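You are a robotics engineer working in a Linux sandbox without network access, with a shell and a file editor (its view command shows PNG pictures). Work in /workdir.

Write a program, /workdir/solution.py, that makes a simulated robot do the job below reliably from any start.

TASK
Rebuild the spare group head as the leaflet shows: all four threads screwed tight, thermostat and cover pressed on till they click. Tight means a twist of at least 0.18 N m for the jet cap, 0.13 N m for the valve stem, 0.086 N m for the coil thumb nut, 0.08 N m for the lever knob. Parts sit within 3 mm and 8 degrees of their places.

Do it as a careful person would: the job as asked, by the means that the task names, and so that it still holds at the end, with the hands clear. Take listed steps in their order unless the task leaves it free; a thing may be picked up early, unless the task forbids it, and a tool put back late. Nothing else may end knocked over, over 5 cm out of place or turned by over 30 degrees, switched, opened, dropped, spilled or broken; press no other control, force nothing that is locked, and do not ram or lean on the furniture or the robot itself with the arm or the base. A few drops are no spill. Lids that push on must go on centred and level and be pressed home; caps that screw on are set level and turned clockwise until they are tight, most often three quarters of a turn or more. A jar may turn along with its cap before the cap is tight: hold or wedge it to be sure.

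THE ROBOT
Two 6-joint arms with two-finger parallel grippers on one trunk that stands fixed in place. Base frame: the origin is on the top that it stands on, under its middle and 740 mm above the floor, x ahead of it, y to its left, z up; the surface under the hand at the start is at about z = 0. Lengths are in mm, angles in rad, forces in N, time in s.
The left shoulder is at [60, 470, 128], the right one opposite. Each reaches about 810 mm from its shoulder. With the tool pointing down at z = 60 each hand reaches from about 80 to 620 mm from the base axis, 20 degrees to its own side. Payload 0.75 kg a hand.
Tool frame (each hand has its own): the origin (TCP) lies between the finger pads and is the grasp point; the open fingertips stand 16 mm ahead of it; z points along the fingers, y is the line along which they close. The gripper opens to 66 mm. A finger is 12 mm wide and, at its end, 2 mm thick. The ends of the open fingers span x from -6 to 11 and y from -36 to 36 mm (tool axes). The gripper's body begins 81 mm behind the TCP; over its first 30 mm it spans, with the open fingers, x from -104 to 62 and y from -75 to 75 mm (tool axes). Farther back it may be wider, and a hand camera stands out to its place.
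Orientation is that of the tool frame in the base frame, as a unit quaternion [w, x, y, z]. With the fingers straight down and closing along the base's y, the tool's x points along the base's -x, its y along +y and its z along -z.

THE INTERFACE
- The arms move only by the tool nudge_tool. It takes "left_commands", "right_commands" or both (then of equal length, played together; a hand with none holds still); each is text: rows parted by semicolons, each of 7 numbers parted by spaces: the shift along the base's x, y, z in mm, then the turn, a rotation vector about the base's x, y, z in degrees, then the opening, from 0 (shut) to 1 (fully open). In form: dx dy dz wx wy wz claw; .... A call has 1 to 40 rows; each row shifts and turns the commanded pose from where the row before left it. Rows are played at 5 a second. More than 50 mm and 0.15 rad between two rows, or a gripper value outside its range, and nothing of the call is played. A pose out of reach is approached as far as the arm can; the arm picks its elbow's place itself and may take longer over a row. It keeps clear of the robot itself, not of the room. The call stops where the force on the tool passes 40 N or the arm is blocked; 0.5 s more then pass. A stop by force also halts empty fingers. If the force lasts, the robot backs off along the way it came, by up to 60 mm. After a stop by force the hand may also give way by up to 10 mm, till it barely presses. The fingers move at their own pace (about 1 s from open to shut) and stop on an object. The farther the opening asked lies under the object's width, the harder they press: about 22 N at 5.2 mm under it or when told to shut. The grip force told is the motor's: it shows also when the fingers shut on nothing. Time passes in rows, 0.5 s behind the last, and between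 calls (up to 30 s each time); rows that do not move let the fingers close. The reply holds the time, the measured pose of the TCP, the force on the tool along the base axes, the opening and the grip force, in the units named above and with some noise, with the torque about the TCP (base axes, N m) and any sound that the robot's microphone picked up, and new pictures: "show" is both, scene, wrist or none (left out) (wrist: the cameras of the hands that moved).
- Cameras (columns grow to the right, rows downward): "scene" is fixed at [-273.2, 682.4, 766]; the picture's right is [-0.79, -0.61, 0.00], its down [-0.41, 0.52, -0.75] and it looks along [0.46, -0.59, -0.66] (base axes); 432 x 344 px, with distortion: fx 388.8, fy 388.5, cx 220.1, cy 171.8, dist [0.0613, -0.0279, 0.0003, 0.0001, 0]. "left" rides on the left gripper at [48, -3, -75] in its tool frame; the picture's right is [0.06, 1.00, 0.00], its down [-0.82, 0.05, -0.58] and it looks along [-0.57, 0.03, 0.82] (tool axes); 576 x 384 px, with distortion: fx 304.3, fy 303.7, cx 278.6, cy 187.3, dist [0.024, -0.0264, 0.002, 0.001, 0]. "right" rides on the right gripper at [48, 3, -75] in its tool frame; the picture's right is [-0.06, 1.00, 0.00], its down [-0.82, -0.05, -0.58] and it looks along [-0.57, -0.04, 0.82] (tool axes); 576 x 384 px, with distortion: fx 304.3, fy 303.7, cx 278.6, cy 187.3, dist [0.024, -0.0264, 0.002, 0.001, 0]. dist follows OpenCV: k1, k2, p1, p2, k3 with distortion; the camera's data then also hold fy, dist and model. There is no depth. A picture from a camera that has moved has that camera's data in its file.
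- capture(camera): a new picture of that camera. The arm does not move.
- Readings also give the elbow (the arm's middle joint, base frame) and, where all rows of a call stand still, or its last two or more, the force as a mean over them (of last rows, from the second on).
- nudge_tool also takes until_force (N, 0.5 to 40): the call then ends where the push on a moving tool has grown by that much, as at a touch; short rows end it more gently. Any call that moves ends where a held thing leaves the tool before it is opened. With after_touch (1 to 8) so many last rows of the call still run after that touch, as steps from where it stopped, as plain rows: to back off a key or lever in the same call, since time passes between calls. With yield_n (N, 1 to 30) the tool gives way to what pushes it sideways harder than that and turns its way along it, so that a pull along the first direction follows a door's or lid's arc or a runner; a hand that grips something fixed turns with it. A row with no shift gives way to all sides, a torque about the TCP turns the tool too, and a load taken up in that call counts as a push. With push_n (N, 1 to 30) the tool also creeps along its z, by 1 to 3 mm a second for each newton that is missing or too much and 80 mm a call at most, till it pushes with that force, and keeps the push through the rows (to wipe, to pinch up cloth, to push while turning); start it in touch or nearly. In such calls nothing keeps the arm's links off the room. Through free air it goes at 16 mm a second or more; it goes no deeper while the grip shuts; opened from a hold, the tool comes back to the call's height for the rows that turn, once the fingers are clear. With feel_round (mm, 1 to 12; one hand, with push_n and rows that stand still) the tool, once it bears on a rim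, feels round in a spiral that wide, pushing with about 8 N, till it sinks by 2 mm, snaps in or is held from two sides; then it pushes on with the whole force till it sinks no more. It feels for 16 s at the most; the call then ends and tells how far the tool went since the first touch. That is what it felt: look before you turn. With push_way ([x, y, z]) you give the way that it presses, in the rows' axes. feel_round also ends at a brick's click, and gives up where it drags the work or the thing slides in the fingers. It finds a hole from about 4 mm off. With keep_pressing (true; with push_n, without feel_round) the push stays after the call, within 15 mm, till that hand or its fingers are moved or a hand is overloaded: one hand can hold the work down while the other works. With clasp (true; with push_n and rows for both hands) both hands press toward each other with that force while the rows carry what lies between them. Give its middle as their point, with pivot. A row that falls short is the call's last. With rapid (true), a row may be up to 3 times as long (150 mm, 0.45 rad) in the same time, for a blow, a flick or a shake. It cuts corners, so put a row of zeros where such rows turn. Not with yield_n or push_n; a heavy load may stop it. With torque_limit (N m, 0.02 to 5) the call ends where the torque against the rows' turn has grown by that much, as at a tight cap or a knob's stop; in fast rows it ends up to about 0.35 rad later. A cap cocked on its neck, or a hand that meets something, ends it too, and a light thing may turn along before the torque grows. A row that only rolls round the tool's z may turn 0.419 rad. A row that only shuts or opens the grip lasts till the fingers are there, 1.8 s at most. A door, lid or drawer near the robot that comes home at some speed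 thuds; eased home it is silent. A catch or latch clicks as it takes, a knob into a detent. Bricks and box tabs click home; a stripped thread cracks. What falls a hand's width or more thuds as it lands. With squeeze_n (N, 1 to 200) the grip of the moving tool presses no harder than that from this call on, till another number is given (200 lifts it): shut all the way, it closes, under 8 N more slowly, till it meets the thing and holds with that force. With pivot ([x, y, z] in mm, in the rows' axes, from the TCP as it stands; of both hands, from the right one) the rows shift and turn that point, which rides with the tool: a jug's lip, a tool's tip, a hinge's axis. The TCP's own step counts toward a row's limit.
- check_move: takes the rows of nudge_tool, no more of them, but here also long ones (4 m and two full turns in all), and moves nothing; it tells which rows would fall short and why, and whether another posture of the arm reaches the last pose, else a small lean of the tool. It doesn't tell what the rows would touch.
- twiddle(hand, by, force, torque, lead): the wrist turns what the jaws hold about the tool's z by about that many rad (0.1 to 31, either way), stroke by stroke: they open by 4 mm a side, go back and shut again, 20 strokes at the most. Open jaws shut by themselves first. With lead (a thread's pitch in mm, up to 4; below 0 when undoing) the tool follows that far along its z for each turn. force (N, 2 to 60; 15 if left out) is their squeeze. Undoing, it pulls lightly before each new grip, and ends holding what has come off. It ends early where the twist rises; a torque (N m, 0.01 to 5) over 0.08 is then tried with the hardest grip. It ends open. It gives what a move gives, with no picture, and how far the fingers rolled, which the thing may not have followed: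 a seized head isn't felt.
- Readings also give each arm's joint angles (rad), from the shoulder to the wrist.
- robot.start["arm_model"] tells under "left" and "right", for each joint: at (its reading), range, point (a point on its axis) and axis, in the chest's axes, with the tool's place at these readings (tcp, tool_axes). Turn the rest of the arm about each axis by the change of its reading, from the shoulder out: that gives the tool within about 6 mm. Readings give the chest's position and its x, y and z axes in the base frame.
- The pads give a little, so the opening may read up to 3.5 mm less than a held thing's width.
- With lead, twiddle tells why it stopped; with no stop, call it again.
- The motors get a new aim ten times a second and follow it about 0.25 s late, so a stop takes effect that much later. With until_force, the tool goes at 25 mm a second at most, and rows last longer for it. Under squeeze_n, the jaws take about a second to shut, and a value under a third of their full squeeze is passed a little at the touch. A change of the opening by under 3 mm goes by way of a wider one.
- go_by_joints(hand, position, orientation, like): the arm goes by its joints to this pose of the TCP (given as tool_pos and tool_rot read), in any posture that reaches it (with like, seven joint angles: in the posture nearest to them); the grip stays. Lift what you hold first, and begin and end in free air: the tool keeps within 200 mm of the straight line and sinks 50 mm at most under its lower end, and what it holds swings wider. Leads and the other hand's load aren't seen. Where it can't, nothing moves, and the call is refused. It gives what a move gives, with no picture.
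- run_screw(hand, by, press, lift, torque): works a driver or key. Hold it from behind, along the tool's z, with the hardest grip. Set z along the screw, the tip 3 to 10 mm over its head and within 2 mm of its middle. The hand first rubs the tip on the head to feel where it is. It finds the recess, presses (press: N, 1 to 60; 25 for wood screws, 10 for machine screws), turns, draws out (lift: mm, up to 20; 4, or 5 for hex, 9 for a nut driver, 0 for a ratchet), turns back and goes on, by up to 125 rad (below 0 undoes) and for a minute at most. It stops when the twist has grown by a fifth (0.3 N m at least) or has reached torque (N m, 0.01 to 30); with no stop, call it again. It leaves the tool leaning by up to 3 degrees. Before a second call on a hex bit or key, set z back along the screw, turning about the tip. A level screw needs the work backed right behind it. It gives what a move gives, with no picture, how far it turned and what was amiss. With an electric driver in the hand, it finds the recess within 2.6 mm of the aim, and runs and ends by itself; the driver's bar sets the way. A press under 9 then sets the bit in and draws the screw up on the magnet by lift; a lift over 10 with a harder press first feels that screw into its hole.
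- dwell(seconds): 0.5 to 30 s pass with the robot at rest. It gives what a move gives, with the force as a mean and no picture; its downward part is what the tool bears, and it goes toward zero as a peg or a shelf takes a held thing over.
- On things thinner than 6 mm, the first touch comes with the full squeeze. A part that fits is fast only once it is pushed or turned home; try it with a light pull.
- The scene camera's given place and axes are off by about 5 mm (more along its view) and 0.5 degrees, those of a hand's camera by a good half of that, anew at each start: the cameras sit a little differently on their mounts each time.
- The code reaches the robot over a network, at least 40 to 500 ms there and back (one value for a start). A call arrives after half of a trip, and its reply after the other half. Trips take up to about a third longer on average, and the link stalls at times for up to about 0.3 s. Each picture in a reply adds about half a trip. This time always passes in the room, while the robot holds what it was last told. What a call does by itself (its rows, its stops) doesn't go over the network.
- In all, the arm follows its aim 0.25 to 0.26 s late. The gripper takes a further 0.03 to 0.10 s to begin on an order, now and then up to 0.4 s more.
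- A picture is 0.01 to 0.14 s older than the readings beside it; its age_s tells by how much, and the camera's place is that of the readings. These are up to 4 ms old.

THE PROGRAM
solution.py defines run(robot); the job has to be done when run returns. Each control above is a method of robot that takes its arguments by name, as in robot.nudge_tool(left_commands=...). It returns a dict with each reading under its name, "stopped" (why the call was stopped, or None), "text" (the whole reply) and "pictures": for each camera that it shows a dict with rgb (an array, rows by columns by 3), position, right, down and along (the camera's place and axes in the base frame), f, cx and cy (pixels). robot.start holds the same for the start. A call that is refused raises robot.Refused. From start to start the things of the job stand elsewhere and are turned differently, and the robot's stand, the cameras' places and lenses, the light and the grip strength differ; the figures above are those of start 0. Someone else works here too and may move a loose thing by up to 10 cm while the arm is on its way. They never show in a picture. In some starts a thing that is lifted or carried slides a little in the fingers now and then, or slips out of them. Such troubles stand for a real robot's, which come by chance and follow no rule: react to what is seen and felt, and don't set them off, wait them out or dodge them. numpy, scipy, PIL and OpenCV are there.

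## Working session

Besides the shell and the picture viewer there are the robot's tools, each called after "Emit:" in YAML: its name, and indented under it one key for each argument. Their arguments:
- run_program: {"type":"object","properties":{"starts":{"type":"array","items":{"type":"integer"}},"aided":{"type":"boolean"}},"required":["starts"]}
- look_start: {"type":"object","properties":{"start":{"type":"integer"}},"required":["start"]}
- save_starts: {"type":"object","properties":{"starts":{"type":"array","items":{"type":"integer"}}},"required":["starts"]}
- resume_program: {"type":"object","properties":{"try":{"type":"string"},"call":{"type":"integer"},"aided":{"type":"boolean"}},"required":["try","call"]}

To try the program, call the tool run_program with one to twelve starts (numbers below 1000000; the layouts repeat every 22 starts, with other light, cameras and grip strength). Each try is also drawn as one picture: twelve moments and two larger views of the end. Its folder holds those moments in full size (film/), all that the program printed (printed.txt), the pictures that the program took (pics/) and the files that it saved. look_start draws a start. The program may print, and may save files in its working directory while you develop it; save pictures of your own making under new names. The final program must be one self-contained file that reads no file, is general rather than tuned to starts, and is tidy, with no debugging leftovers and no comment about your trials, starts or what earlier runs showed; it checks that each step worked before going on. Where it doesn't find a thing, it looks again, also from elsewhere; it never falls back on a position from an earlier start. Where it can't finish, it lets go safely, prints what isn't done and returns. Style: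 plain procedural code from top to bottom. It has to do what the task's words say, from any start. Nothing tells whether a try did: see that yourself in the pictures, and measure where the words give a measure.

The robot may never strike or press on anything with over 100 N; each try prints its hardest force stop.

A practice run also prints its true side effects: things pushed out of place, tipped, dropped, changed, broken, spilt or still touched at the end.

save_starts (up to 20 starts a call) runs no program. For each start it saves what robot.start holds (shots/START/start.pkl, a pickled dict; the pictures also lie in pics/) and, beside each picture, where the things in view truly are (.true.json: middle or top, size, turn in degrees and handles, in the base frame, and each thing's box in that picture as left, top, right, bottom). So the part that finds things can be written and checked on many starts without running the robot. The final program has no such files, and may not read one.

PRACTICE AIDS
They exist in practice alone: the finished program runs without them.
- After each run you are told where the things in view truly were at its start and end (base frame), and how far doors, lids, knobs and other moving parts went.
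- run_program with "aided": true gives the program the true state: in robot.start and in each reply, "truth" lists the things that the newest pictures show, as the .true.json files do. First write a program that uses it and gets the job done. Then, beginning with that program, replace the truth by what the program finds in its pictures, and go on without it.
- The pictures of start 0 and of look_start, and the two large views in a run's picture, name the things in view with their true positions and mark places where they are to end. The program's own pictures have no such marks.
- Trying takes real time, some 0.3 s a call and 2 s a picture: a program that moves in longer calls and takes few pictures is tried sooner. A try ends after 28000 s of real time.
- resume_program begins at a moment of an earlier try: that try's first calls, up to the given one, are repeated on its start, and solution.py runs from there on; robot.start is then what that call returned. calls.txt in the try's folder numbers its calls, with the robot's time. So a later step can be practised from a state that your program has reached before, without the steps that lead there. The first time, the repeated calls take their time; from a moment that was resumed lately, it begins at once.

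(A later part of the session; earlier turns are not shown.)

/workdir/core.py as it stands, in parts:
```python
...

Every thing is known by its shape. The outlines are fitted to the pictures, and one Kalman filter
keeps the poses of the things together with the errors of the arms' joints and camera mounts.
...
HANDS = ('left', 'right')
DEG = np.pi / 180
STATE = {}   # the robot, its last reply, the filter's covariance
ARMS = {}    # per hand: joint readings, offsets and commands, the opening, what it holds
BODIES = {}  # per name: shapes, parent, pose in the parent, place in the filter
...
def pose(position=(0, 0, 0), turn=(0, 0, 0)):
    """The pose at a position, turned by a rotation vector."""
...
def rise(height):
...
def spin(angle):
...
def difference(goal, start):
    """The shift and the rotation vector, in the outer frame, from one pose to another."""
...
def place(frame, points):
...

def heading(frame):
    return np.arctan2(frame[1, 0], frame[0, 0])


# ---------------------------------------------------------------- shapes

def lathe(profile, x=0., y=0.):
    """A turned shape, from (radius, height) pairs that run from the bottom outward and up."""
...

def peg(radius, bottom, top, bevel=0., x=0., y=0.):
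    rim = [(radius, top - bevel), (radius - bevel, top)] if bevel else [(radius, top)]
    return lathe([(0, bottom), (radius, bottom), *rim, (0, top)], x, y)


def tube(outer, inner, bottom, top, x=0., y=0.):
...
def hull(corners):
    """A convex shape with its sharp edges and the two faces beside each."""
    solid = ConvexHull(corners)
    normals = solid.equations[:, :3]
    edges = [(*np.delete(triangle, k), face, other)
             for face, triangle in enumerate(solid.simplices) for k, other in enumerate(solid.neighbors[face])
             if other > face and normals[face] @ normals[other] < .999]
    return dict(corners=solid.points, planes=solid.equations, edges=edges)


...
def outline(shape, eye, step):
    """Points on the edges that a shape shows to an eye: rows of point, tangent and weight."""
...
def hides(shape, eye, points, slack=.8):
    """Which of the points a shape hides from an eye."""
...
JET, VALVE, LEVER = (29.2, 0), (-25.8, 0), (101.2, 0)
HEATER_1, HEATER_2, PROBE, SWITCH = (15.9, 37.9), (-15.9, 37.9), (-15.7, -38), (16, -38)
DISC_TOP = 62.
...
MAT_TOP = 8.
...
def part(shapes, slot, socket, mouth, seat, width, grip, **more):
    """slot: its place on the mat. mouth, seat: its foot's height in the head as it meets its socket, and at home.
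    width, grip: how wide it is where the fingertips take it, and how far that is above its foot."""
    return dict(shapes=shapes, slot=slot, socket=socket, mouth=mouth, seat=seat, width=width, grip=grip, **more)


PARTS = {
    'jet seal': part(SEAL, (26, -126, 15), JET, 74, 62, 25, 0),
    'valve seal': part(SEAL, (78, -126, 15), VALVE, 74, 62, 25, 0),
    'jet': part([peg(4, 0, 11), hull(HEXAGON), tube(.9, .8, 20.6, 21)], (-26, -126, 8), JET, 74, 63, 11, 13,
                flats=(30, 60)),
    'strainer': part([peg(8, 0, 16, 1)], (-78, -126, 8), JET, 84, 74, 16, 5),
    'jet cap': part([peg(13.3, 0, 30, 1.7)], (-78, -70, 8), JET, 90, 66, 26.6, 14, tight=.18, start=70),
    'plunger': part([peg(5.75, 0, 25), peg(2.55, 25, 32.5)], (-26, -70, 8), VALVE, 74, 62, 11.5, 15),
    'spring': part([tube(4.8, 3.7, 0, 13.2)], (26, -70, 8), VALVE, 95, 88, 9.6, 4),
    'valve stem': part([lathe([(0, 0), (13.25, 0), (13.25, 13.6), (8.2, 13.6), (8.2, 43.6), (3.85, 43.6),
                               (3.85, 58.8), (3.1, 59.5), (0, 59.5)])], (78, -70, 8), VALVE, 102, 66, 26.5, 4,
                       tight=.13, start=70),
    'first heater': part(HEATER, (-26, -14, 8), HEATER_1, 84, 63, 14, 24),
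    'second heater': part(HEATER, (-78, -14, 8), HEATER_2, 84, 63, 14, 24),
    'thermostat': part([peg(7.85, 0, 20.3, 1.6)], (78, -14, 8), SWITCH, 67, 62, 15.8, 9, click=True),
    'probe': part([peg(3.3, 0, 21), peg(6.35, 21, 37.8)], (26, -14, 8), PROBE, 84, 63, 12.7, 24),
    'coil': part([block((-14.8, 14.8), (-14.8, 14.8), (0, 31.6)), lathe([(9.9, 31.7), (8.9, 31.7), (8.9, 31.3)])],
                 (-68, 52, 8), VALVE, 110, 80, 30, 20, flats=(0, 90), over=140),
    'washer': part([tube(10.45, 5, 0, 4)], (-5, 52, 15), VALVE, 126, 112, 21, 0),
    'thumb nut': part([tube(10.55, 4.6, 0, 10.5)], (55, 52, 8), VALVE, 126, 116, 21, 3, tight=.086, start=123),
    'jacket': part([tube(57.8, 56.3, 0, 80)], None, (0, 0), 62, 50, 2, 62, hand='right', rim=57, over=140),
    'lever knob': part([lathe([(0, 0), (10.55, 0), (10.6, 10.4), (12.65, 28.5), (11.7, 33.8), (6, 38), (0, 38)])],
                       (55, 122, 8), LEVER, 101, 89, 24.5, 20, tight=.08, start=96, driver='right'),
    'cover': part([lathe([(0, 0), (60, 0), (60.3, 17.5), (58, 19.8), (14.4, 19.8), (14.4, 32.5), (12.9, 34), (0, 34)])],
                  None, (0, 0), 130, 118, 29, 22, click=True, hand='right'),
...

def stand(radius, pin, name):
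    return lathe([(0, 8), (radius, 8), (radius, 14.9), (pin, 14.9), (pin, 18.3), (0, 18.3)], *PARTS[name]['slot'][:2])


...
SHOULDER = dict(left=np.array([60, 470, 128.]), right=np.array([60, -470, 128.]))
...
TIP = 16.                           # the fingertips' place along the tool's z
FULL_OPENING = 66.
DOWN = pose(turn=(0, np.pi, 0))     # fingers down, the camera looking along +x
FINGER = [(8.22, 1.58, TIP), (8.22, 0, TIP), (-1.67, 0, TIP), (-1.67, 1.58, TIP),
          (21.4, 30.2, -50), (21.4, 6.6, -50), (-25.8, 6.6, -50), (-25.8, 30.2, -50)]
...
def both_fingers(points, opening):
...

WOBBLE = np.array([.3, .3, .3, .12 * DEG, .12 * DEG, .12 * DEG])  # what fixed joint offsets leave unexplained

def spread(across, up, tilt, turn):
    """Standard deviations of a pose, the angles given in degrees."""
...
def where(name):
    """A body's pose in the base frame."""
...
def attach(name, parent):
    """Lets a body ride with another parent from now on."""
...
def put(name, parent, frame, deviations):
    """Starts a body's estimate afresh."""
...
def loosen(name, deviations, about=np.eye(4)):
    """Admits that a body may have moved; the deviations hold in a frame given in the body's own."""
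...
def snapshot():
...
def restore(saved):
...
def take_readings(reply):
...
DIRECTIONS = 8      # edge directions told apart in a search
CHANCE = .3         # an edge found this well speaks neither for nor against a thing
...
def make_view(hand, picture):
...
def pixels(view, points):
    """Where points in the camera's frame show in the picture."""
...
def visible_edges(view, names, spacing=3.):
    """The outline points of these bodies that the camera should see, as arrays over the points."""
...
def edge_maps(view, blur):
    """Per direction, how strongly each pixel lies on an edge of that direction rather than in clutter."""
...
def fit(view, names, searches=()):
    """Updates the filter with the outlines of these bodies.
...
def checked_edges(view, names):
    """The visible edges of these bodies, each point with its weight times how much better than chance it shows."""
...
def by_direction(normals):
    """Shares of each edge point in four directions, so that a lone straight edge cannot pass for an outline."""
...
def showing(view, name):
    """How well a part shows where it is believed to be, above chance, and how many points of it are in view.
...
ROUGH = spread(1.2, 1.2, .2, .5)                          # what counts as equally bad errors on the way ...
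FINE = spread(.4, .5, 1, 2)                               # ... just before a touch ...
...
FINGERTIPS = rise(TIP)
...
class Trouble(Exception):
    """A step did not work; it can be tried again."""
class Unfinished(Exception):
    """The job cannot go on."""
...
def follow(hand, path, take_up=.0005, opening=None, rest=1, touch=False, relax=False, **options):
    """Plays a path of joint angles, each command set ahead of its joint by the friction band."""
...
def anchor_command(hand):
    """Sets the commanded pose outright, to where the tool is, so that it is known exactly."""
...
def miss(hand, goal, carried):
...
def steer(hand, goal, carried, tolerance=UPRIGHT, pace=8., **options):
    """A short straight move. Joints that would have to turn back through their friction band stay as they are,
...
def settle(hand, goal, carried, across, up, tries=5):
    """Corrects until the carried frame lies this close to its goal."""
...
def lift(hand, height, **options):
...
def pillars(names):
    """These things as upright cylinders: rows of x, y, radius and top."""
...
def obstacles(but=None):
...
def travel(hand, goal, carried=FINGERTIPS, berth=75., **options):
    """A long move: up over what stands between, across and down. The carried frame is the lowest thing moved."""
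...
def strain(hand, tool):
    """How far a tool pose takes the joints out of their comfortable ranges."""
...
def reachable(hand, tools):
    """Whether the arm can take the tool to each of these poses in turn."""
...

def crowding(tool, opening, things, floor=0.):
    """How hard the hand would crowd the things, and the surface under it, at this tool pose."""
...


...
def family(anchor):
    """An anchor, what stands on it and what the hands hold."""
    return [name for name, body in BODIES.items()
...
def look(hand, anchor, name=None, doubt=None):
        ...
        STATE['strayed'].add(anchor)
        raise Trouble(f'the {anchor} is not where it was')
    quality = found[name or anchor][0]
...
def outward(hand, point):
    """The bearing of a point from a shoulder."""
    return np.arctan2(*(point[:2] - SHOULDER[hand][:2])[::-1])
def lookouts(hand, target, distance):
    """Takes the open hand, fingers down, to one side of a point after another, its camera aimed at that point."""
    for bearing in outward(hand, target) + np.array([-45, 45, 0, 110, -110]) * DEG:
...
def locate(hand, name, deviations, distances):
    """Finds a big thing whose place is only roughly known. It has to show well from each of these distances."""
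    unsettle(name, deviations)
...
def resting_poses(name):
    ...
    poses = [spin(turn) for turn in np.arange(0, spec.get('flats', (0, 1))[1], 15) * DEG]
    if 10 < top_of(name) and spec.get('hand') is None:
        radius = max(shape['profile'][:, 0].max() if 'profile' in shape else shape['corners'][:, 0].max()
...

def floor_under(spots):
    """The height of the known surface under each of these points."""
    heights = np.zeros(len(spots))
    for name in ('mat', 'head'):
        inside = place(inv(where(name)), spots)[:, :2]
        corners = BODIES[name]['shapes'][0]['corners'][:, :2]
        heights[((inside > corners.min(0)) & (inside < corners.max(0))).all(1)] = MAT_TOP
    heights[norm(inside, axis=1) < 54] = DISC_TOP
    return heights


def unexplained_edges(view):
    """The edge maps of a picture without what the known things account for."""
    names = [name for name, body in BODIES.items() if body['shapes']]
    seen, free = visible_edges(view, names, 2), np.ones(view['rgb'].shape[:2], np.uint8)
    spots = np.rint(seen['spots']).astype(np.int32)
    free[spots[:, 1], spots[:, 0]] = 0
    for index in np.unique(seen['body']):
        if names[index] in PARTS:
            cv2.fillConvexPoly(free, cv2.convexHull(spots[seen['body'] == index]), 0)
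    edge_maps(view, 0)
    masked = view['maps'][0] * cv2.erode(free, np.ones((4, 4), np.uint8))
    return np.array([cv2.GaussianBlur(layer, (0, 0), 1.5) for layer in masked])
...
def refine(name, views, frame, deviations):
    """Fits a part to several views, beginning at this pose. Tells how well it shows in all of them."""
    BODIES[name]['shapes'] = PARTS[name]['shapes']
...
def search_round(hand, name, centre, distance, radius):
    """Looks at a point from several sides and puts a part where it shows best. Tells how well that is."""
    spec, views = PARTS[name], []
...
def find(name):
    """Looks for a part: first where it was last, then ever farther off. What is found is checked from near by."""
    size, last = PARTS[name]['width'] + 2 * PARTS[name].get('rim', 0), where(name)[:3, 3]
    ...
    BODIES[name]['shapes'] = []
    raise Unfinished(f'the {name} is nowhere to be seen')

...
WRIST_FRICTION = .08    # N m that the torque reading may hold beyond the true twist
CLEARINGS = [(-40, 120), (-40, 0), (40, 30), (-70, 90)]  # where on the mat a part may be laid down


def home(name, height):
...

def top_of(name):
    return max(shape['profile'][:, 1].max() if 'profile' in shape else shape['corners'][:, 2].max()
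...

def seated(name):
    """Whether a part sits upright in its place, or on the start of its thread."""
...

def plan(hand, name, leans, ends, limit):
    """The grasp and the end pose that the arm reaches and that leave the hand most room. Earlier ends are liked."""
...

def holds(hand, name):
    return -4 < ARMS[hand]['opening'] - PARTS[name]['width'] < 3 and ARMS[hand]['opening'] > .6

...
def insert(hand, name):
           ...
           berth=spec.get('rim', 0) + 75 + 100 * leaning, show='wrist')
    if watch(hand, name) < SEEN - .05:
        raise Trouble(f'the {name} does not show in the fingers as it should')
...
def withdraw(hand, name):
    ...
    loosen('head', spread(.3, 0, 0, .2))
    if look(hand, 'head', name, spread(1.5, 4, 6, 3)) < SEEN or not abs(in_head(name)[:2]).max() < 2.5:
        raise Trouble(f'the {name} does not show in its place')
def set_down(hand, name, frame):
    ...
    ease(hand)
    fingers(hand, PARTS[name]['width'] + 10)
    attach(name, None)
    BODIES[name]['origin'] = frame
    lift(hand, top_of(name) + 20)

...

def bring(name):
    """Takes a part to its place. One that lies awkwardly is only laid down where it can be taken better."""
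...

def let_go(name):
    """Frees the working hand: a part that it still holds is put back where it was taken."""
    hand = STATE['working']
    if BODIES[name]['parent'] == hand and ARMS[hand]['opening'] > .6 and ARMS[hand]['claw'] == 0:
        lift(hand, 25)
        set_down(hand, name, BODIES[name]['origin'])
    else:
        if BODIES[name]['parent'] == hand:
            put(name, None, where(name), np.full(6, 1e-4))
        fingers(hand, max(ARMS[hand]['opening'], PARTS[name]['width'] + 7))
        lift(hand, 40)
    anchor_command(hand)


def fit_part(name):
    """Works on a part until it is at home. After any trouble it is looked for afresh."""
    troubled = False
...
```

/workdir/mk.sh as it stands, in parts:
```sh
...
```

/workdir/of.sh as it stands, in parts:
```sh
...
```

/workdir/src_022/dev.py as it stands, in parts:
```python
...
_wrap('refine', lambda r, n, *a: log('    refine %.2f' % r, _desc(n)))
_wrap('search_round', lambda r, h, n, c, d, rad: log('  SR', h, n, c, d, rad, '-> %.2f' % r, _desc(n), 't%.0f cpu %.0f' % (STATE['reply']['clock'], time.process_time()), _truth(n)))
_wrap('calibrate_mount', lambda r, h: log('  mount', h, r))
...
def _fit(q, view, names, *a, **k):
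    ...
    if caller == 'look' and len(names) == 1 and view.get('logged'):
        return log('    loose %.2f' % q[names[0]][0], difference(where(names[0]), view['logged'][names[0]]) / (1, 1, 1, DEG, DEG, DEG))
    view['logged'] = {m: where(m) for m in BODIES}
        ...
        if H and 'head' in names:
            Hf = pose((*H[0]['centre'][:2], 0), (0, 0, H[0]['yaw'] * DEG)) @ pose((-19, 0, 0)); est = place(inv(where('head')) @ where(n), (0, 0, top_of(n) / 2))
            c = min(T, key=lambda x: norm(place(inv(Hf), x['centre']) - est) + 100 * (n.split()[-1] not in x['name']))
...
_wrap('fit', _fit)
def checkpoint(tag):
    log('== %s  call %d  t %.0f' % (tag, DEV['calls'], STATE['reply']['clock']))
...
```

```bash
cd /workdir; python3 - <<'E'
p='src/b_things.py'; s=open(p).read()
def rep(a,b):
    global s
    assert s.count(a)==1,(a,s.count(a)); s=s.replace(a,b)
rep("""width, grip: how wide it is where the fingertips take it, and how far that is above its foot.\"\"\"""",
"""width, grip: how wide it is where the fingertips take it, and how far that is above its foot.
    More: flats (first and step of the turns at which it has flats), alike (either end may be up), click,
    tight (twist) with start (height on the start of its thread), rim (radius of a wall to grip), over (least
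    height to come in at), hand and driver (which hand places and turns it).\"\"\"""")
rep("JET, 74, 62, 25, 0)","JET, 74, 62, 25, 0, alike=True)")
rep("VALVE, 74, 62, 25, 0)","VALVE, 74, 62, 25, 0, alike=True)")
rep("part([peg(8, 0, 16, 1)], (-78, -126, 8), JET, 84, 74, 16, 5)","part([hollow(7.2, 14, (8.15, 0), (8.15, 15), (7.3, 16))], (-78, -126, 8), JET, 84, 74, 16, 5)")
rep("part([peg(13.3, 0, 30, 1.7)], (-78, -70, 8), JET, 90, 66, 26.6, 14, tight=.18, start=70)","part([hollow(10, 25, (13.3, 0), (13.3, 28.3), (11.6, 30))], (-78, -70, 8), JET, 90, 66, 26.6, 14,\n                    tight=.18, start=70)")
rep("part([peg(5.75, 0, 25), peg(2.55, 25, 32.5)], (-26, -70, 8), VALVE, 74, 62, 11.5, 15)","part([solid((5.9, 0), (5.9, 23.9), (5.2, 25.9), (2.8, 25.9), (2.8, 31.3), (1.75, 32.5))],\n                    (-26, -70, 8), VALVE, 74, 62, 11.5, 15)")
rep("part([tube(4.8, 3.7, 0, 13.2)], (26, -70, 8), VALVE, 95, 88, 9.6, 4)","part([tube(4.95, 4, 0, 12.9)], (26, -70, 8), VALVE, 95, 88, 9.6, 4, alike=True)")
rep("""part([lathe([(0, 0), (13.25, 0), (13.25, 13.6), (8.2, 13.6), (8.2, 43.6), (3.85, 43.6),
                               (3.85, 58.8), (3.1, 59.5), (0, 59.5)])], (78, -70, 8), VALVE, 102, 66, 26.5, 4,
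                       tight=.13, start=70)""","""part([hollow(9.5, 10, (13.25, 0), (13.25, 13.6), (8.2, 13.6), (8.2, 43.6), (3.85, 43.6),
                               (3.85, 58.8), (3.1, 59.5))], (78, -70, 8), VALVE, 102, 66, 26.5, 4, tight=.13, start=70)""")
rep("part([peg(7.85, 0, 20.3, 1.6)], (78, -14, 8), SWITCH, 67, 62, 15.8, 9, click=True)","part([solid((8.1, 0), (8.1, 17.1), (7, 20.1), (2.6, 20.1), (2.6, 20.4))],\n                       (78, -14, 8), SWITCH, 67, 62, 15.8, 9, click=True)")
rep("""lathe([(9.9, 31.7), (8.9, 31.7), (8.9, 31.3)])],
                 (-68, 52, 8), VALVE, 110, 80, 30, 20, flats=(0, 90), over=140)""","""lathe([(9.9, 31.7), (8.9, 31.7), (8.9, 31.3)]),
                  lathe([(8.9, .3), (8.9, -.1), (9.9, -.1)])],
                 (-68, 52, 8), VALVE, 110, 80, 30, 20, flats=(0, 90), over=140, alike=True)""")
rep("VALVE, 126, 112, 21, 0)","VALVE, 126, 112, 21, 0, alike=True)")
rep("VALVE, 126, 116, 21, 3, tight=.086, start=123)","VALVE, 126, 116, 21, 3, tight=.086, start=123,\n                      alike=True)")
rep("hand='right', rim=57, over=140)","hand='right', rim=57, over=140, alike=True)")
rep("part([lathe([(0, 0), (10.55, 0), (10.6, 10.4), (12.65, 28.5), (11.7, 33.8), (6, 38), (0, 38)])],","part([hollow(4.4, 10, (10.55, 0), (10.6, 10.4), (12.65, 28.5), (11.7, 33.8), (6, 38))],")
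rep("part([lathe([(0, 0), (60, 0), (60.3, 17.5), (58, 19.8), (14.4, 19.8), (14.4, 32.5), (12.9, 34), (0, 34)])],","part([solid((60, 0), (60.3, 17.5), (58, 19.8), (14.4, 19.8), (14.4, 32.5), (12.9, 34))],")
rep("""

def stand(radius""",'''

def corners_of(name):
    """Points that span a part, in its own frame."""
    circle = np.arange(16) * np.pi / 8
    return np.vstack([[(r * np.cos(a), r * np.sin(a), z) for r, z in shape['profile'] for a in circle]
                      if 'profile' in shape else shape['corners'] for shape in PARTS[name]['shapes']])


CORNERS = {name: corners_of(name) for name in PARTS}
TOP = {name: corners[:, 2].max() for name, corners in CORNERS.items()}


def stand(radius''')
open(p,'w').write(s)

p='src/a_head.py'; s=open(p).read()
rep('''def peg(radius, bottom, top, bevel=0., x=0., y=0.):
    rim = [(radius, top - bevel), (radius - bevel, top)] if bevel else [(radius, top)]
    return lathe([(0, bottom), (radius, bottom), *rim, (0, top)], x, y)
''','''def solid(*side):
    """A turned shape that is closed at both ends."""
    return lathe([(0, side[0][1]), *side, (0, side[-1][1])])


def hollow(bore, depth, *side):
    """A turned shape with a bore in its foot."""
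    return lathe([(0, depth), (bore, depth), (bore, 0), *side, (0, side[-1][1])])


def peg(radius, bottom, top):
    return solid((radius, bottom), (radius, top))
''')
rep("    solid = ConvexHull(corners)\n    normals = solid.equations","    skin = ConvexHull(corners)\n    normals = skin.equations")
s=s.replace("solid.simplices","skin.simplices").replace("solid.neighbors","skin.neighbors").replace("solid.points","skin.points").replace("solid.equations","skin.equations")
rep('''def heading(frame):
    return np.arctan2(frame[1, 0], frame[0, 0])
''','''def heading(frame):
    return np.arctan2(frame[1, 0], frame[0, 0])


def tilt(frame):
    return np.arccos(np.clip(frame[2, 2], -1, 1))
''')
open(p,'w').write(s)

p='src/e_motion.py'; s=open(p).read()
s=s[:s.index("def crowding(")]+'''def floor_under(spots):
    """The height of the known surface under each of these points."""
    heights = np.zeros(len(spots))
    for name in ('mat', 'head'):
        inside = place(inv(where(name)), spots)[:, :2]
        corners = BODIES[name]['shapes'][0]['corners'][:, :2]
        heights[((inside > corners.min(0)) & (inside < corners.max(0))).all(1)] = MAT_TOP
    heights[norm(inside, axis=1) < 54] = DISC_TOP
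    return heights


def crowding(tool, opening, things):
    """How hard the hand would crowd the things, and the surface under it, at this tool pose."""
    rungs = np.linspace(FINGER[:4], FINGER[4:], 12).reshape(4 * 12, 3)
    knuckle = list(itertools.product(np.linspace(-30, 26, 6), np.linspace(5, 50, 5), [-39]))
    body = list(itertools.product(np.linspace(-104, 62, 12), np.linspace(-75, 75, 10), [-78]))
    camera = [(66, y, -62) for y in (-24, 0, 24)]
    points = place(tool, np.vstack([*both_fingers(rungs, opening), *both_fingers(knuckle, opening), body, camera]))
    things = things[things[:, 3] > points[:, 2].min() - 8]
    gap = np.maximum(cdist(points[:, :2], things[:, :2]) - things[:, 2], points[:, 2:] - things[:, 3])
    return ((8 - gap.min(0)).clip(0) ** 2).sum() + 10 * max(0, (floor_under(points) - points[:, 2]).max()) ** 2
'''
open(p,'w').write(s)
E
cat > src/f_find.py <<'E'


# ---------------------------------------------------------------- looking and finding

ABSENT, FAINT, CLEAR = -.15, .03, .1   # how well a part shows that is surely gone, may be there, is surely there
IN_FINGERS = np.array([2, .1, 4, 1 * DEG, 4 * DEG, 1 * DEG])  # how a part may slide, in the tool's axes
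NUDGED = spread(2.5, 1, 2, 3)
TABLE = list(itertools.product((40, 160, 280), range(-330, 451, 130), [0]))  # the middles of the patches searched


def family(anchor):
    """An anchor, what stands on it and what the hands hold."""
    return [name for name, body in BODIES.items()
            if body['shapes'] and (name == anchor or body['parent'] in (anchor, *HANDS))]


def anchor_of(name):
    return BODIES[name]['parent'] or name


def middle_of(name):
    return place(where(name), (0, 0, TOP.get(name, 0) / 2))


def unsettle(name, deviations):
    """Admits that a thing may have moved: in the tool's axes if it is held, else in those of the base."""
    held = BODIES[name]['parent'] in HANDS
    axes = where(BODIES[name]['parent']) @ rise(TIP - 3) if held else pose(middle_of(name))
    loosen(name, deviations, inv(where(name)) @ axes)


def take_view(hand):
    if hand not in STATE['reply']['pictures']:
        follow(hand, [], show='wrist')
    return make_view(hand, STATE['reply']['pictures'][hand])


def look(hand, anchor, name, doubt):
    """Fits an anchor and its family to a new picture, and tells how well the named part shows.
    If it shows much better when it is allowed to have moved by the doubt, it has moved."""
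    view, names, before = take_view(hand), family(anchor), snapshot()
    quality, amount = fit(view, names, [anchor] + [n for n in names if BODIES[n]['parent'] in HANDS])[anchor]
    if anchor not in PARTS and quality < CHANCE and amount > 100:
        restore(before)
        STATE['strayed'].add(anchor)
        raise Trouble(f'the {anchor} is not where it was')
    quality, before = showing(view, name)[0], snapshot()
    unsettle(name, doubt)
    fit(view, [name], [name])
    other = showing(view, name)[0]
    if other > max(quality + .12, FAINT):
        return other
    restore(before)
    return quality


def outward(hand, point):
    """The bearing of a point from a shoulder."""
    return np.arctan2(*(point[:2] - SHOULDER[hand][:2])[::-1])


def lookouts(hand, target, distance, sides):
    """Takes the open hand, fingers down, to one side of a point after another, its camera aimed at that point."""
    for bearing in outward(hand, target) + np.array(sides) * DEG:
        tool = spin(bearing) @ DOWN
        camera = tool @ BODIES[hand + ' camera']['pose']
        sight = camera[:3, :3] @ (0, -.2, .98)
        tool[:3, 3] = target - distance * sight - camera[:3, 3]
        while crowding(rise(-12) @ tool, FULL_OPENING, obstacles()):
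            tool[:3, 3] -= 15 * sight
        if strain(hand, tool) < 15 and reachable(hand, [rise(30) @ tool, tool]):
            travel(hand, tool @ FINGERTIPS, opening=FULL_OPENING, show='wrist')
            yield


def locate(hand, name, deviations, distances):
    """Finds a big thing whose place is only roughly known. It has to show well from each of these distances."""
    unsettle(name, deviations)
    for distance in distances:
        for _ in lookouts(hand, place(where(name), (0, 0, 30)), distance, (-45, 45, 0, 110, -110)):
            before, names = snapshot(), family(name)
            if fit(take_view(hand), names, [name])[name][0] > .42:
                break
            restore(before)
        else:
            return False
    STATE['strayed'].discard(name)
    return True


def resting(name, slant, bearing, turn):
    """The pose in which a part touches a level surface, its middle over the origin and its top toward a bearing."""
    frame = spin(bearing) @ pose(turn=(0, slant, 0)) @ spin(turn) @ rise(-TOP[name] / 2)
    return rise(-place(frame, CORNERS[name])[:, 2].min()) @ frame


def resting_poses(name, slants, step):
    """Resting poses at these slants, with the top pointing all round, a step apart (in degrees)."""
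    spec, period = PARTS[name], PARTS[name].get('flats', (0, 1))[1]
    return [resting(name, slant * DEG, heading(where('mat')) + bearing, turn * DEG)
            for slant in slants if slant <= 90 or not spec.get('alike')
            for bearing in np.linspace(0, 2 * np.pi, int(360 * np.sin(slant * DEG) / step) + 1, endpoint=False)
            for turn in np.arange(-period / 2, period / 2, 22.5 if period > 60 else 30)]


def unexplained_edges(view):
    """The edge maps of a picture without what the known things account for."""
    names = [name for name, body in BODIES.items() if body['shapes']]
    seen, free = visible_edges(view, names, 2), np.ones(view['rgb'].shape[:2], np.uint8)
    spots = np.rint(seen['spots']).astype(np.int32)
    free[spots[:, 1], spots[:, 0]] = 0
    for index in np.unique(seen['body']):
        if names[index] in PARTS:
            cv2.fillConvexPoly(free, cv2.convexHull(spots[seen['body'] == index]), 0)
    edge_maps(view, 0)
    masked = view['maps'][0] * cv2.erode(free, np.ones((4, 4), np.uint8))
    return np.pad([cv2.GaussianBlur(layer, (0, 0), 1.5) for layer in masked], ((0, 0), (1, 1), (1, 1)))


def match(view, name, frame, shifts):
    """How well a part's outline lies on unexplained edges when it is moved from a pose by each of these shifts."""
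    shapes, eye = PARTS[name]['shapes'], place(inv(frame), view['eye'][:3, 3])
    rows = np.vstack([outline(shape, eye, 1.5 + CORNERS[name].max() / 20) for shape in shapes])
    for shape in shapes:
        rows = rows[~hides(shape, eye, rows[:, :3])]
    rows, to_camera = rows[::len(rows) // 90 + 1], inv(view['eye'])
    spots, ahead = (pixels(view, place(to_camera @ frame, rows[:, :3] + step * rows[:, 3:6])) for step in (0, .1))
    angle = np.arctan2((ahead - spots)[:, 0], (spots - ahead)[:, 1])
    middles = pixels(view, place(to_camera, place(frame, rows[:, :3].mean(0)) + np.r_[np.zeros((1, 3)), shifts]))
    moves, (_, height, width) = np.rint(middles[1:] - middles[0]).astype(np.int32), view['unexplained'].shape
    u, v = ((np.rint(spots[:, k] + 1).astype(np.int32) + moves[:, k, None]).clip(0, size - 1)
            for k, size in enumerate((width, height)))
    layer = np.rint(angle * DIRECTIONS / np.pi).astype(np.int32) % DIRECTIONS
    shares = by_direction(np.c_[np.cos(angle), np.sin(angle)]) * rows[:, 6:]
    return (view['unexplained'].take((layer * height + v) * width + u) @ (shares / shares.sum(0))).min(1)


def candidates(name, views, tiles, cells, poses):
    """Of these poses, set at each cell of each tile, the few at which the views together most suggest a part."""
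    found, best = [], []
    for tile in tiles:
        spots = cells + (*tile[:2], 0)
        spots[:, 2] += floor_under(spots)
        middle = spots.mean(0)
        for rest in poses:
            score = sum(match(view, name, pose(middle) @ rest, spots - middle) for view in views)
            found.append((score.max(), pose(spots[score.argmax()]) @ rest))
    for _, frame in sorted(found, key=lambda item: -item[0])[:100]:
        ends = place(frame, [(0, 0, TOP[name] / 2 + side) for side in (-15, 15)])
        if all(norm(ends - other, axis=1).max() > 7 for other, _ in best):
            best.append((ends, frame))
    return [frame for _, frame in best[:6]]


def refine(name, views, frame, deviations):
    """Fits a part to several views, beginning at this pose. Tells how well it shows in all of them."""
    BODIES[name]['shapes'] = PARTS[name]['shapes']
    put(name, None, frame, np.full(6, 1e-4))
    unsettle(name, deviations)
    arm, found = ARMS[views[0]['hand']], []
    for step, view in itertools.product(('search', 'fit', 'judge'), views):
        arm['angles'] = view['angles']
        if step == 'judge':
            found.append(showing(view, name))
        else:
            fit(view, [name], [name] if step == 'search' else [])
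    quality, amount = np.transpose(found)
    ends = place(where(name), [(0, 0, 0), (0, 0, TOP[name])])
    sunk = max(0, (floor_under(ends) - ends[:, 2]).max() - 2.5)
    return quality @ amount / (amount.sum() + 50) - .05 * sunk


def search_round(hand, name, centre, near):
    """Looks at a point from several sides and puts a part where it shows best. Tells how well that is."""
    spec, views = PARTS[name], []
    distance = (130 if near else 210) + 2 * CORNERS[name][:, 0].max()
    BODIES[name].update(shapes=[], parent=None)
    for _ in itertools.islice(lookouts(hand, centre, distance, (-110, 0, 110, 55, -55)), 3):
        view = take_view(hand)
        for anchor in ('mat', 'head'):
            before = snapshot()
            if fit(view, family(anchor), [anchor])[anchor][0] < CHANCE:
                restore(before)
        views.append(dict(view, angles=ARMS[hand]['angles'], eye=where(view['camera']),
                          unexplained=unexplained_edges(view)))
    if not views:
        return ABSENT
    if near:
        tiles, across, heights = [centre], np.arange(-13.5, 14, 1.5), np.arange(-3, 22, 3)
        poses = resting_poses(name, range(0, 181, 15), 17)
    else:
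        tiles = [centre + tile for tile in itertools.product(*[range(-100, 101, 50)] * 2, [0]) if norm(tile) < 130]
        across, heights, poses = np.arange(-25, 25, 2.5), (0, 7), resting_poses(name, (0, 90, 180), 21)
    guesses = []
    for frame in candidates(name, views, tiles, np.array(list(itertools.product(across, across, heights)), float), poses):
        standing = abs(frame[2, 2]) > .99
        guesses.append((frame, spread(2, 2, 2 if standing and TOP[name] > 10 else 6, 10), .02 * standing))
    guesses.append((home(name, spec.get('start', spec['seat'])), spread(.7, 3, 1.5, 2), .05))
    if spec['slot']:
        guesses.append((where('mat') @ pose(spec['slot']), spread(1, 1, 1.5, 5), .03))
    before, results = snapshot(), []
    for frame, deviations, liking in guesses:
        if norm(frame[:2, 3] - centre[:2]) < (40 if near else 200):
            results.append((refine(name, views, frame, deviations) + liking, snapshot()))
            restore(before)
    quality, best = max(results, key=lambda result: result[0], default=(ABSENT, before))
    restore(best)
    return quality


def find(name):
    """Looks for a part: first where it was last, then ever farther off. What is found is checked from near by."""
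    last, doubtful = middle_of(name), []
    for spot in np.array([last, *sorted(TABLE, key=lambda spot: norm(spot - last))], float):
        hand = 'left' if spot[1] > -100 else 'right'
        use(hand)
        spot[2] = floor_under(spot[None])[0]
        if search_round(hand, name, spot, near=False) > FAINT:
            quality = search_round(hand, name, middle_of(name), near=True)
            if quality > CLEAR:
                return
            doubtful.append((quality, hand, middle_of(name)))
    for _, hand, spot in sorted(doubtful, key=lambda entry: -entry[0])[:1]:
        use(hand)
        if search_round(hand, name, spot, near=True) > FAINT:
            return
    BODIES[name]['shapes'] = []
    raise Unfinished(f'the {name} is nowhere to be seen')
E
python3 - <<'E'
p='/workdir/src/g_job.py'; s=open(p).read()
def rep(a,b):
    global s
    assert s.count(a)==1,(a,s.count(a)); s=s.replace(a,b)
def cut(a,b,new):
    global s
    i=s.index(a); j=s.index(b,i); s=s[:i]+new+s[j:]
rep("CLEARINGS = [(-40, 120), (-40, 0), (40, 30), (-70, 90)]  # where on the mat a part may be laid down\n",
"""STEEPEST = 52 * DEG     # how far the fingers may lean
LEANS = (0, 12, 18, 24, -12, -22)               # of the fingers against a part that stands ...
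STRONG_LEANS = (33, 40, 45, 50, -33, -40, -45)  # ... and against one that lies
""")
cut("def top_of(name)","def seated(","")
s=s.replace("top_of(name)","TOP[name]")
cut("def plan(","def holds(",'''def side_grasps(name, leans):
    """Grasps across a part's axis from all sides, at these leans (in degrees) of the fingers against that axis."""
    spec, now = PARTS[name], where(name)
    first, step = spec.get('flats', (0, 15))
    if abs(now[2, 2]) < .99 and step < 90:
        first = np.arctan2(now[2, 1], now[2, 0]) / DEG
    return [grip_frame(name, turn * DEG, lean * DEG, 0 if 'rim' in spec else 2)
            for turn in first + np.arange(0, 360, step) for lean in leans]


def end_grasps(name):
    """Grasps from end to end."""
    return [rise(TOP[name] / 2) @ spin(turn * DEG) @ pose(turn=(side * np.pi / 2, 0, 0)) @ DOWN @ pose((-2, 0, 3))
            for turn in range(0, 360, 15) for side in (-1, 1) if 10 < TOP[name] < FULL_OPENING - 5]


def span(name, grasp):
    return TOP[name] if abs(grasp[2, 1]) > .7 else PARTS[name]['width']


def plan(hand, name, grasps, ends, limit):
    """The grasp and the end pose that the arm reaches and that leave the hand most room. Each end has its own cost."""
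    things, start = obstacles(name), where(name)
    floor = floor_under(middle_of(name)[None])[0]

    def burden(frame, opening):
        slope = frame[2, 1]
        if -frame[2, 2] < np.cos(STEEPEST) or abs(slope) > .52:
            return np.inf
        tool = frame @ inv(FINGERTIPS)
        return (crowding(tool, opening, things) + 12.5 * tilt(tool @ DOWN) + 100 * slope ** 2
                + max(strain(hand, tool), strain(hand, rise(LEEWAY) @ tool) / 2))

    starts, choices = [], []
    for grasp in grasps:
        opening = span(name, grasp) + 10
        tips = place(start @ grasp @ inv(FINGERTIPS), np.vstack(both_fingers(FINGER[:4], opening)))
        short = max(0, floor + 1 - tips[:, 2].min())
        grasp = grasp @ rise(-short / max(.6, -(start @ grasp)[2, 2]))
        starts.append((burden(start @ grasp, opening) + 2 * short ** 2 + 20 * (abs(grasp[2, 1]) > .7), grasp))
    for cost, grasp in sorted(starts, key=lambda choice: choice[0])[:60]:
        if cost < limit:
            extra, end = min(((more + burden(end @ grasp, span(name, grasp) + 6), end) for more, end in ends),
                             key=lambda choice: choice[0])
            choices += [(cost + extra + more, margin, grasp, end) for more, margin in ((0, 12), (15, 5), (60, 0))]
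    for cost, margin, grasp, end in sorted(choices, key=lambda choice: choice[0]):
        tools = []
        for frame in (start, end):
            tool = frame @ grasp @ inv(FINGERTIPS)
            inward = pose(-margin * spin(outward(hand, tool[:3, 3]))[:3, 0]) @ rise(-margin)
            tools += [rise(LEEWAY) @ tool, inward @ tool, rise(LEEWAY) @ tool]
        if cost < limit and reachable(hand, tools):
            return grasp, end
    return None, None


def above(frame, height):
    """A pose of the fingertips, drawn back upward without a shift along the line on which they close."""
    way = np.array([0, 0, 1]) - frame[2, 1] * frame[:3, 1]
    return pose(height * way / way[2]) @ frame


def come_down(hand, name, grasp):
    """Brings the open fingers round a part, which has to show where it is expected."""
    width = BODIES[name]['span'] = span(name, grasp)
    depth = pillars([name])[:, 3].max() - (where(name) @ grasp)[2, 3]
    travel(hand, above(where(name) @ grasp, depth + 22), berth=75 + 100 * tilt(where(name) @ grasp @ DOWN),
           opening=width + 30, show='wrist')
    if look(hand, anchor_of(name), name, NUDGED) < ABSENT:
        raise Trouble(f'the {name} is not where it was')
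    goal = where(name) @ grasp
    steer(hand, above(goal, depth + 7), FINGERTIPS, ROUGH, opening=width + 10)
    settle(hand, above(goal, depth + 5), FINGERTIPS, 2, 4)
    for attempt in range(4):
        if not steer(hand, above(goal, .3), FINGERTIPS) and STATE['reply']['stopped']:
            break
        if miss(hand, goal, FINGERTIPS)[2] < -1.2:
            steer(hand, goal, FINGERTIPS, FINE)
        error = miss(hand, goal, FINGERTIPS)
        if norm(error[:2]) < 1.5 + .3 * attempt and -1.2 - .2 * attempt < error[2] < 2:
            return
        steer(hand, above(goal, 9), FINGERTIPS)
    raise Trouble(f'the fingers did not get round the {name}')


''')
rep("ARMS[hand]['opening'] - PARTS[name]['width'] < 3","ARMS[hand]['opening'] - BODIES[name]['span'] < 3")
rep("if watch(hand, name) < SEEN - .05:","if watch(hand, name) < ABSENT - .1:")
rep("spread(1.5, 4, 6, 3)) < SEEN or","spread(1.5, 4, 6, 3)) < 0 or")
rep("""    fingers(hand, PARTS[name]['width'] + 10)
    attach(name, None)
    BODIES[name]['origin'] = frame
""","""    fingers(hand, BODIES[name]['span'] + 10)
    attach(name, None)
""")
cut("def bring(","def let_go(",'''def clearing(hand, name):
    """Poses at a free spot, with their costs, from which a hand can take a part well: standing, or else lying."""
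    spot = place(where('mat'), (-40, 115, MAT_TOP)) if hand == 'left' else np.array([275, -120, 0])
    attitudes = [(0, 0, 0)] + [(cost, slant, side) for cost, slant in ((15, 90), (35, 105), (55, 118)) for side in (-80, 80)]
    return [(cost, pose(spot) @ resting(name, slant * DEG, outward(hand, spot) + side * DEG, turn * DEG))
            for cost, slant, side in attitudes for turn in range(0, 360, 90 if name == 'coil' and slant else 15)]


def bring(name):
    """Takes a part to its place. One that lies awkwardly is only put down where it can be taken better."""
    spec, standing = PARTS[name], tilt(where(name)) < 20 * DEG
    first = spec.get('hand', 'left' if middle_of(name)[1] > -110 else 'right')
    BODIES[name]['swing'] = 0
    swings = range(0, 360, 360 if name == 'coil' and standing else spec.get('flats', (0, 30))[1])
    homes = [(8 * (swing > 0), home(name, spec['seat']) @ spin(swing * DEG)) for swing in swings]
    for hand in sorted(HANDS, key=lambda hand: hand != first):
        use(hand)
        grasps = side_grasps(name, LEANS if standing else LEANS + STRONG_LEANS)
        grasp, end = plan(hand, name, grasps, homes, 2000 if standing else 200)
        if grasp is not None:
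            BODIES[name]['swing'] = heading(inv(where('head')) @ end)
            pick(hand, name, grasp)
            insert(hand, name)
            release(hand, name)
            return
        grasps = side_grasps(name, range(-165, 166, 15)) + end_grasps(name)
        grasp, end = plan(hand, name, grasps, clearing(hand, name), 2000)
        if grasp is not None:
            pick(hand, name, grasp)
            set_down(hand, name, end)
            STATE['strayed'].add(name)
            return
    raise Unfinished(f'the {name} is out of reach')


''')
cut("def let_go(","def fit_part(",'''def let_go(name):
    """Frees the working hand: a part that it still holds is put back where it was taken."""
    hand, body = STATE['working'], BODIES[name]
    follow(hand, [], rest=3)
    if body['parent'] == hand and ARMS[hand]['opening'] > .6 and ARMS[hand]['claw'] == 0:
        lift(hand, 25)
        set_down(hand, name, body['origin'])
    else:
        if body['parent'] == hand:
            put(name, None, where(name), np.full(6, 1e-4))
        fingers(hand, max(ARMS[hand]['opening'], body.get('span', 0) + 7))
        lift(hand, 40)
    anchor_command(hand)


''')
open(p,'w').write(s)
p='/workdir/src/dev.py'; s=open(p).read()
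s=s.replace("top_of(n)","TOP[n]").replace("lambda r, h, n, c, d, rad: log('  SR', h, n, c, d, rad,","lambda r, h, n, c, near: log('  SR', h, n, c, 'near' if near else 'far',")
s=s.replace("        return log('    loose %.2f' % q[names[0]][0], difference(where(names[0]), view['logged'][names[0]]) / (1, 1, 1, DEG, DEG, DEG))","        DEV['loose'] = difference(where(names[0]), view['logged'][names[0]]) / (1, 1, 1, DEG, DEG, DEG); return")
s=s.replace("def checkpoint(tag)","_wrap('showing', lambda r, v, n: DEV.setdefault('sh', []).append(r[0]))\n_wrap('look', lambda r, h, a, n, d: log('    shows %.2f' % DEV['sh'][-2], *(('LOOSE %.2f' % r, DEV['loose']) if r != DEV['sh'][-2] else ('(%.2f)' % DEV['sh'][-1],))))\ndef checkpoint(tag)")
open(p,'w').write(s)
E
cd /workdir; ./mk.sh final; grep -n "top_of\|SEEN\|peg(.*,.*,.*,.*)" core.py | grep -v "peg(5, 0, 21)\|hull(HEX\|peg(3.3"; head -c 200 src/f_find.py | head -5; tail -c 100 src/e_motion.py
```

```text
1618 core.py


# ---------------------------------------------------------------- looking and finding

ABSENT, FAINT, CLEAR = -.15, .03, .1   # how well a part shows that is surely gone, may be there, is surely th(8 - gap.min(0)).clip(0) ** 2).sum() + 10 * max(0, (floor_under(points) - points[:, 2]).max()) ** 2
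```

```bash
cd /workdir; cat > ofind.py <<'E'
# offline check of search_round on the dropped parts
import sys,glob,pickle,copy,time,numpy as np
import core; from core import *
np.set_printoptions(suppress=True,precision=0,linewidth=200)
def load(p):
    D=pickle.load(open(p,'rb')); cov,arms,bodies=copy.deepcopy(D['state'])
    STATE.update(cov=cov,random=np.random.default_rng(0),strayed=set(),heard=[],clicked=set()); ARMS.clear(); ARMS.update(arms); BODIES.clear(); BODIES.update(bodies)
    for n,b in BODIES.items():
        if n in PARTS and b['shapes']: b['shapes']=PARTS[n]['shapes']
    return D
def feed(replies):
    def lookouts(*a):
        for r in replies: take_readings(r); yield
    core.lookouts=lookouts
def err(D):
    n=D['name']; f=where(n); t=D['truth']; a=tilt(f)/DEG; b=t['tilt']
    if PARTS[n].get('alike'): a=min(a,180-a); b=min(b,180-b)
    return norm(middle_of(n)-t['centre']),a-b
if __name__=='__main__':
  files=sorted(glob.glob('runs/021_start*/drop_*.pkl'),key=lambda p:p.split('/')[-1])
  i,m=map(int,sys.argv[1:3]); ref=core.refine
  if sys.argv[3:]==['odd']: files=[p for p in files if load(p).get('truth',{}).get('tilt',0)>3]
  elif sys.argv[3:]: files=[p for p in files if any(a in p for a in sys.argv[3:])]
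  for p in files[i::m]:
    D=load(p); n=D['name']; out=[]; t0=time.process_time(); centre=np.array(D['spot'],float)
    if 'truth' not in D: continue
    for kind in('far','near'):
        if not D[kind]: continue
        R=[]
        def refine(name,*a): q=ref(name,*a); R.append((q,*err(D))); return q
        core.refine=refine; feed(D[kind]); q=search_round(D['hand'],n,centre,kind=='near')
        good=[r[0] for r in R if r[1]<14 and abs(r[2])<15]; bad=[r[0] for r in R if r[1]>18 or abs(r[2])>25]
        out.append('%s T%3d F%3d '%(kind,100*max(good,default=-.99),100*max(bad,default=-.99))+'e%3.0f %3.0f'%err(D)+' %2.0fs'%(time.process_time()-t0)); t0=time.process_time()
        centre=middle_of(n) if err(D)[0]<20 else np.array(D['truth']['centre'],float)
    print('%-13s %s t%3s'%(n,p[14:16],D['truth']['tilt']),*out,flush=True)
E
./of.sh odd; cat /tmp/of.txt
```

```text
coil          27 t 63 far T-99 F  3 e  8  26 48s near T 31 F -4 e  7  -0 23s
first heater  27 t 90 far T 20 F 18 e  8  -3 20s near T  7 F -4 e  9 -12 15s
first heater  31 t115 far T 20 F -3 e  2   1 21s near T 20 F -4 e  2   1 18s
jet           22 t 90 far T 15 F-10 e  4   1 35s near T 23 F-99 e  2  -2 23s
jet cap       24 t 90 far T 33 F-23 e  5   1 22s near T 37 F-12 e  5   0 17s
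jet seal      23 t 19 far T 23 F 39 e 84 -18 18s near T 33 F-99 e  4  -1 15s
jet seal      24 t 32 far T-99 F  9 e  5 -22 19s near T 34 F  4 e  5  -0 15s
jet seal      32 t  6 far T 19 F  1 e  4  -1 18s near T 30 F-99 e  5   1 15s
jet seal      33 t149 far T-99 F 10 e  3 -19 21s near T 25 F  7 e  4   0 14s
plunger       27 t108 far T 16 F  0 e  8   0 21s near T 19 F -5 e  7  -2 17s
probe         23 t109 far T 23 F  5 e  4  -9 21s near T 23 F-14 e  3  -2 16s
probe         24 t 90 far T  3 F 11 e 18   2 22s near T-99 F  8 e 19   5 14s
probe         32 t 90 far T 14 F  5 e  3  -2 21s near T  6 F-12 e  3  -1 15s
probe         33 t108 far T 17 F 12 e  6  -7 23s near T 19 F -4 e  5  -3 20s
spring        29 t 90 far T  3 F -2 e  2  -6 19s near T -5 F-10 e  7  -1 14s
valve seal    27 t 11 far T 27 F  0 e  7  -1 20s near T 26 F  7 e  7  -0 14s
valve seal    31 t  8 far T 18 F -8 e  2  -7 20s near T 25 F 14 e  2  -4 15s
valve stem    24 t 82 far T 36 F  0 e  4  -1 25s near T 36 F-99 e  3  -0 18s
valve stem    28 t100 far T 24 F-13 e  3  -0 26s near T 24 F -2 e  4   0 21s
washer        22 t180 far T 37 F -1 e  2   7 19s near T 29 F 15 e  1  15 16s
```

```bash
cd /workdir; cat > t4.py <<'E'
import ofind,core,glob,sys,cProfile,pstats
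from core import *
def tile(view,n,r=42,s=4):
    own=checked_edges(view,[n]); u,v=(own['spots'].min(0)+own['spots'].max(0))/2; u,v=int(u),int(v)
    im=cv2.copyMakeBorder(view['rgb'][...,::-1],r,r,r,r,0); im=cv2.resize(im[v:v+2*r,u:u+2*r],(270,270),interpolation=cv2.INTER_CUBIC); s=135/r
    for p,g in zip(own['spots'],own['gain']): cv2.circle(im,tuple(((p-(u-r,v-r)+.5)*s).astype(int)),1,(0,255,0) if g>0 else (255,0,255),-1)
    return im
cols=[]; pr=cProfile.Profile()
for pat in sys.argv[1:]:
    k,w=pat.split(':'); D=ofind.load(glob.glob('runs/*_start%s/drop_*%s*.pkl'%(k,w))[-1]); n=D['name']; V=[]; ref=core.refine
    def refine(name,views,*a): V[:]=views; return ref(name,views,*a)
    core.refine=refine; ofind.feed(D['near']); pr.enable(); q=search_round(D['hand'],n,np.array(D['truth']['centre'],float),True); pr.disable(); core.refine=ref
    col=[]
    for v in V: ARMS[D['hand']]['angles']=v['angles']; col.append(tile(v,n,30+int(TOP[n]*.5)))
    cols.append(np.vstack(col)); print(pat,round(q,2),ofind.err(D))
cv2.imwrite('v/a.png',np.hstack(cols))
pstats.Stats(pr).sort_stats('cumtime').print_stats(14)
E
OPENBLAS_NUM_THREADS=1 python3 t4.py 24:probe 32:probe 27:first 29:spring 28:stem | grep -vE "^$|Ordered|List" | cut -c1-130
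```

```text
24:probe 0.15 (np.float64(4.428859518500266), np.float64(7.637689359837935))
32:probe 0.06 (np.float64(2.849061610908271), np.float64(-1.3347654699251876))
27:first 0.11 (np.float64(8.905314399050907), np.float64(-8.431740798826198))
29:spring -0.06 (np.float64(7.741491307112988), np.float64(-1.890349258824898))
28:stem 0.25 (np.float64(4.727192129758243), np.float64(0.23970534094240747))
         10881127 function calls (10851125 primitive calls) in 92.604 seconds
   ncalls  tottime  percall  cumtime  percall filename:lineno(function)
        5    0.012    0.002   92.636   18.527 /workdir/core.py:1163(search_round)
      683    2.311    0.003   48.399    0.071 /workdir/core.py:495(visible_edges)
       31    0.001    0.000   47.533    1.533 /workdir/t4.py:11(refine)
       31    0.011    0.000   47.532    1.533 /workdir/core.py:1145(refine)
      216    2.260    0.010   35.482    0.164 /workdir/core.py:593(fit)
     1855    0.187    0.000   29.785    0.016 {built-in method builtins.sum}
        5    0.048    0.010   28.201    5.640 /workdir/core.py:1128(candidates)
    10171    7.020    0.001   27.620    0.003 /workdir/core.py:117(outline)
     3068    0.321    0.000   27.397    0.009 /workdir/core.py:1136(<genexpr>)
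     2301    3.598    0.002   26.840    0.012 /workdir/core.py:1110(match)
       93    0.432    0.005   23.887    0.257 /workdir/core.py:649(showing)
    36313   15.601    0.000   23.446    0.001 /workdir/core.py:157(hides)
      186    0.019    0.000   22.371    0.120 /workdir/core.py:634(checked_edges)
      123    1.143    0.009   10.303    0.084 /workdir/core.py:555(search)
```

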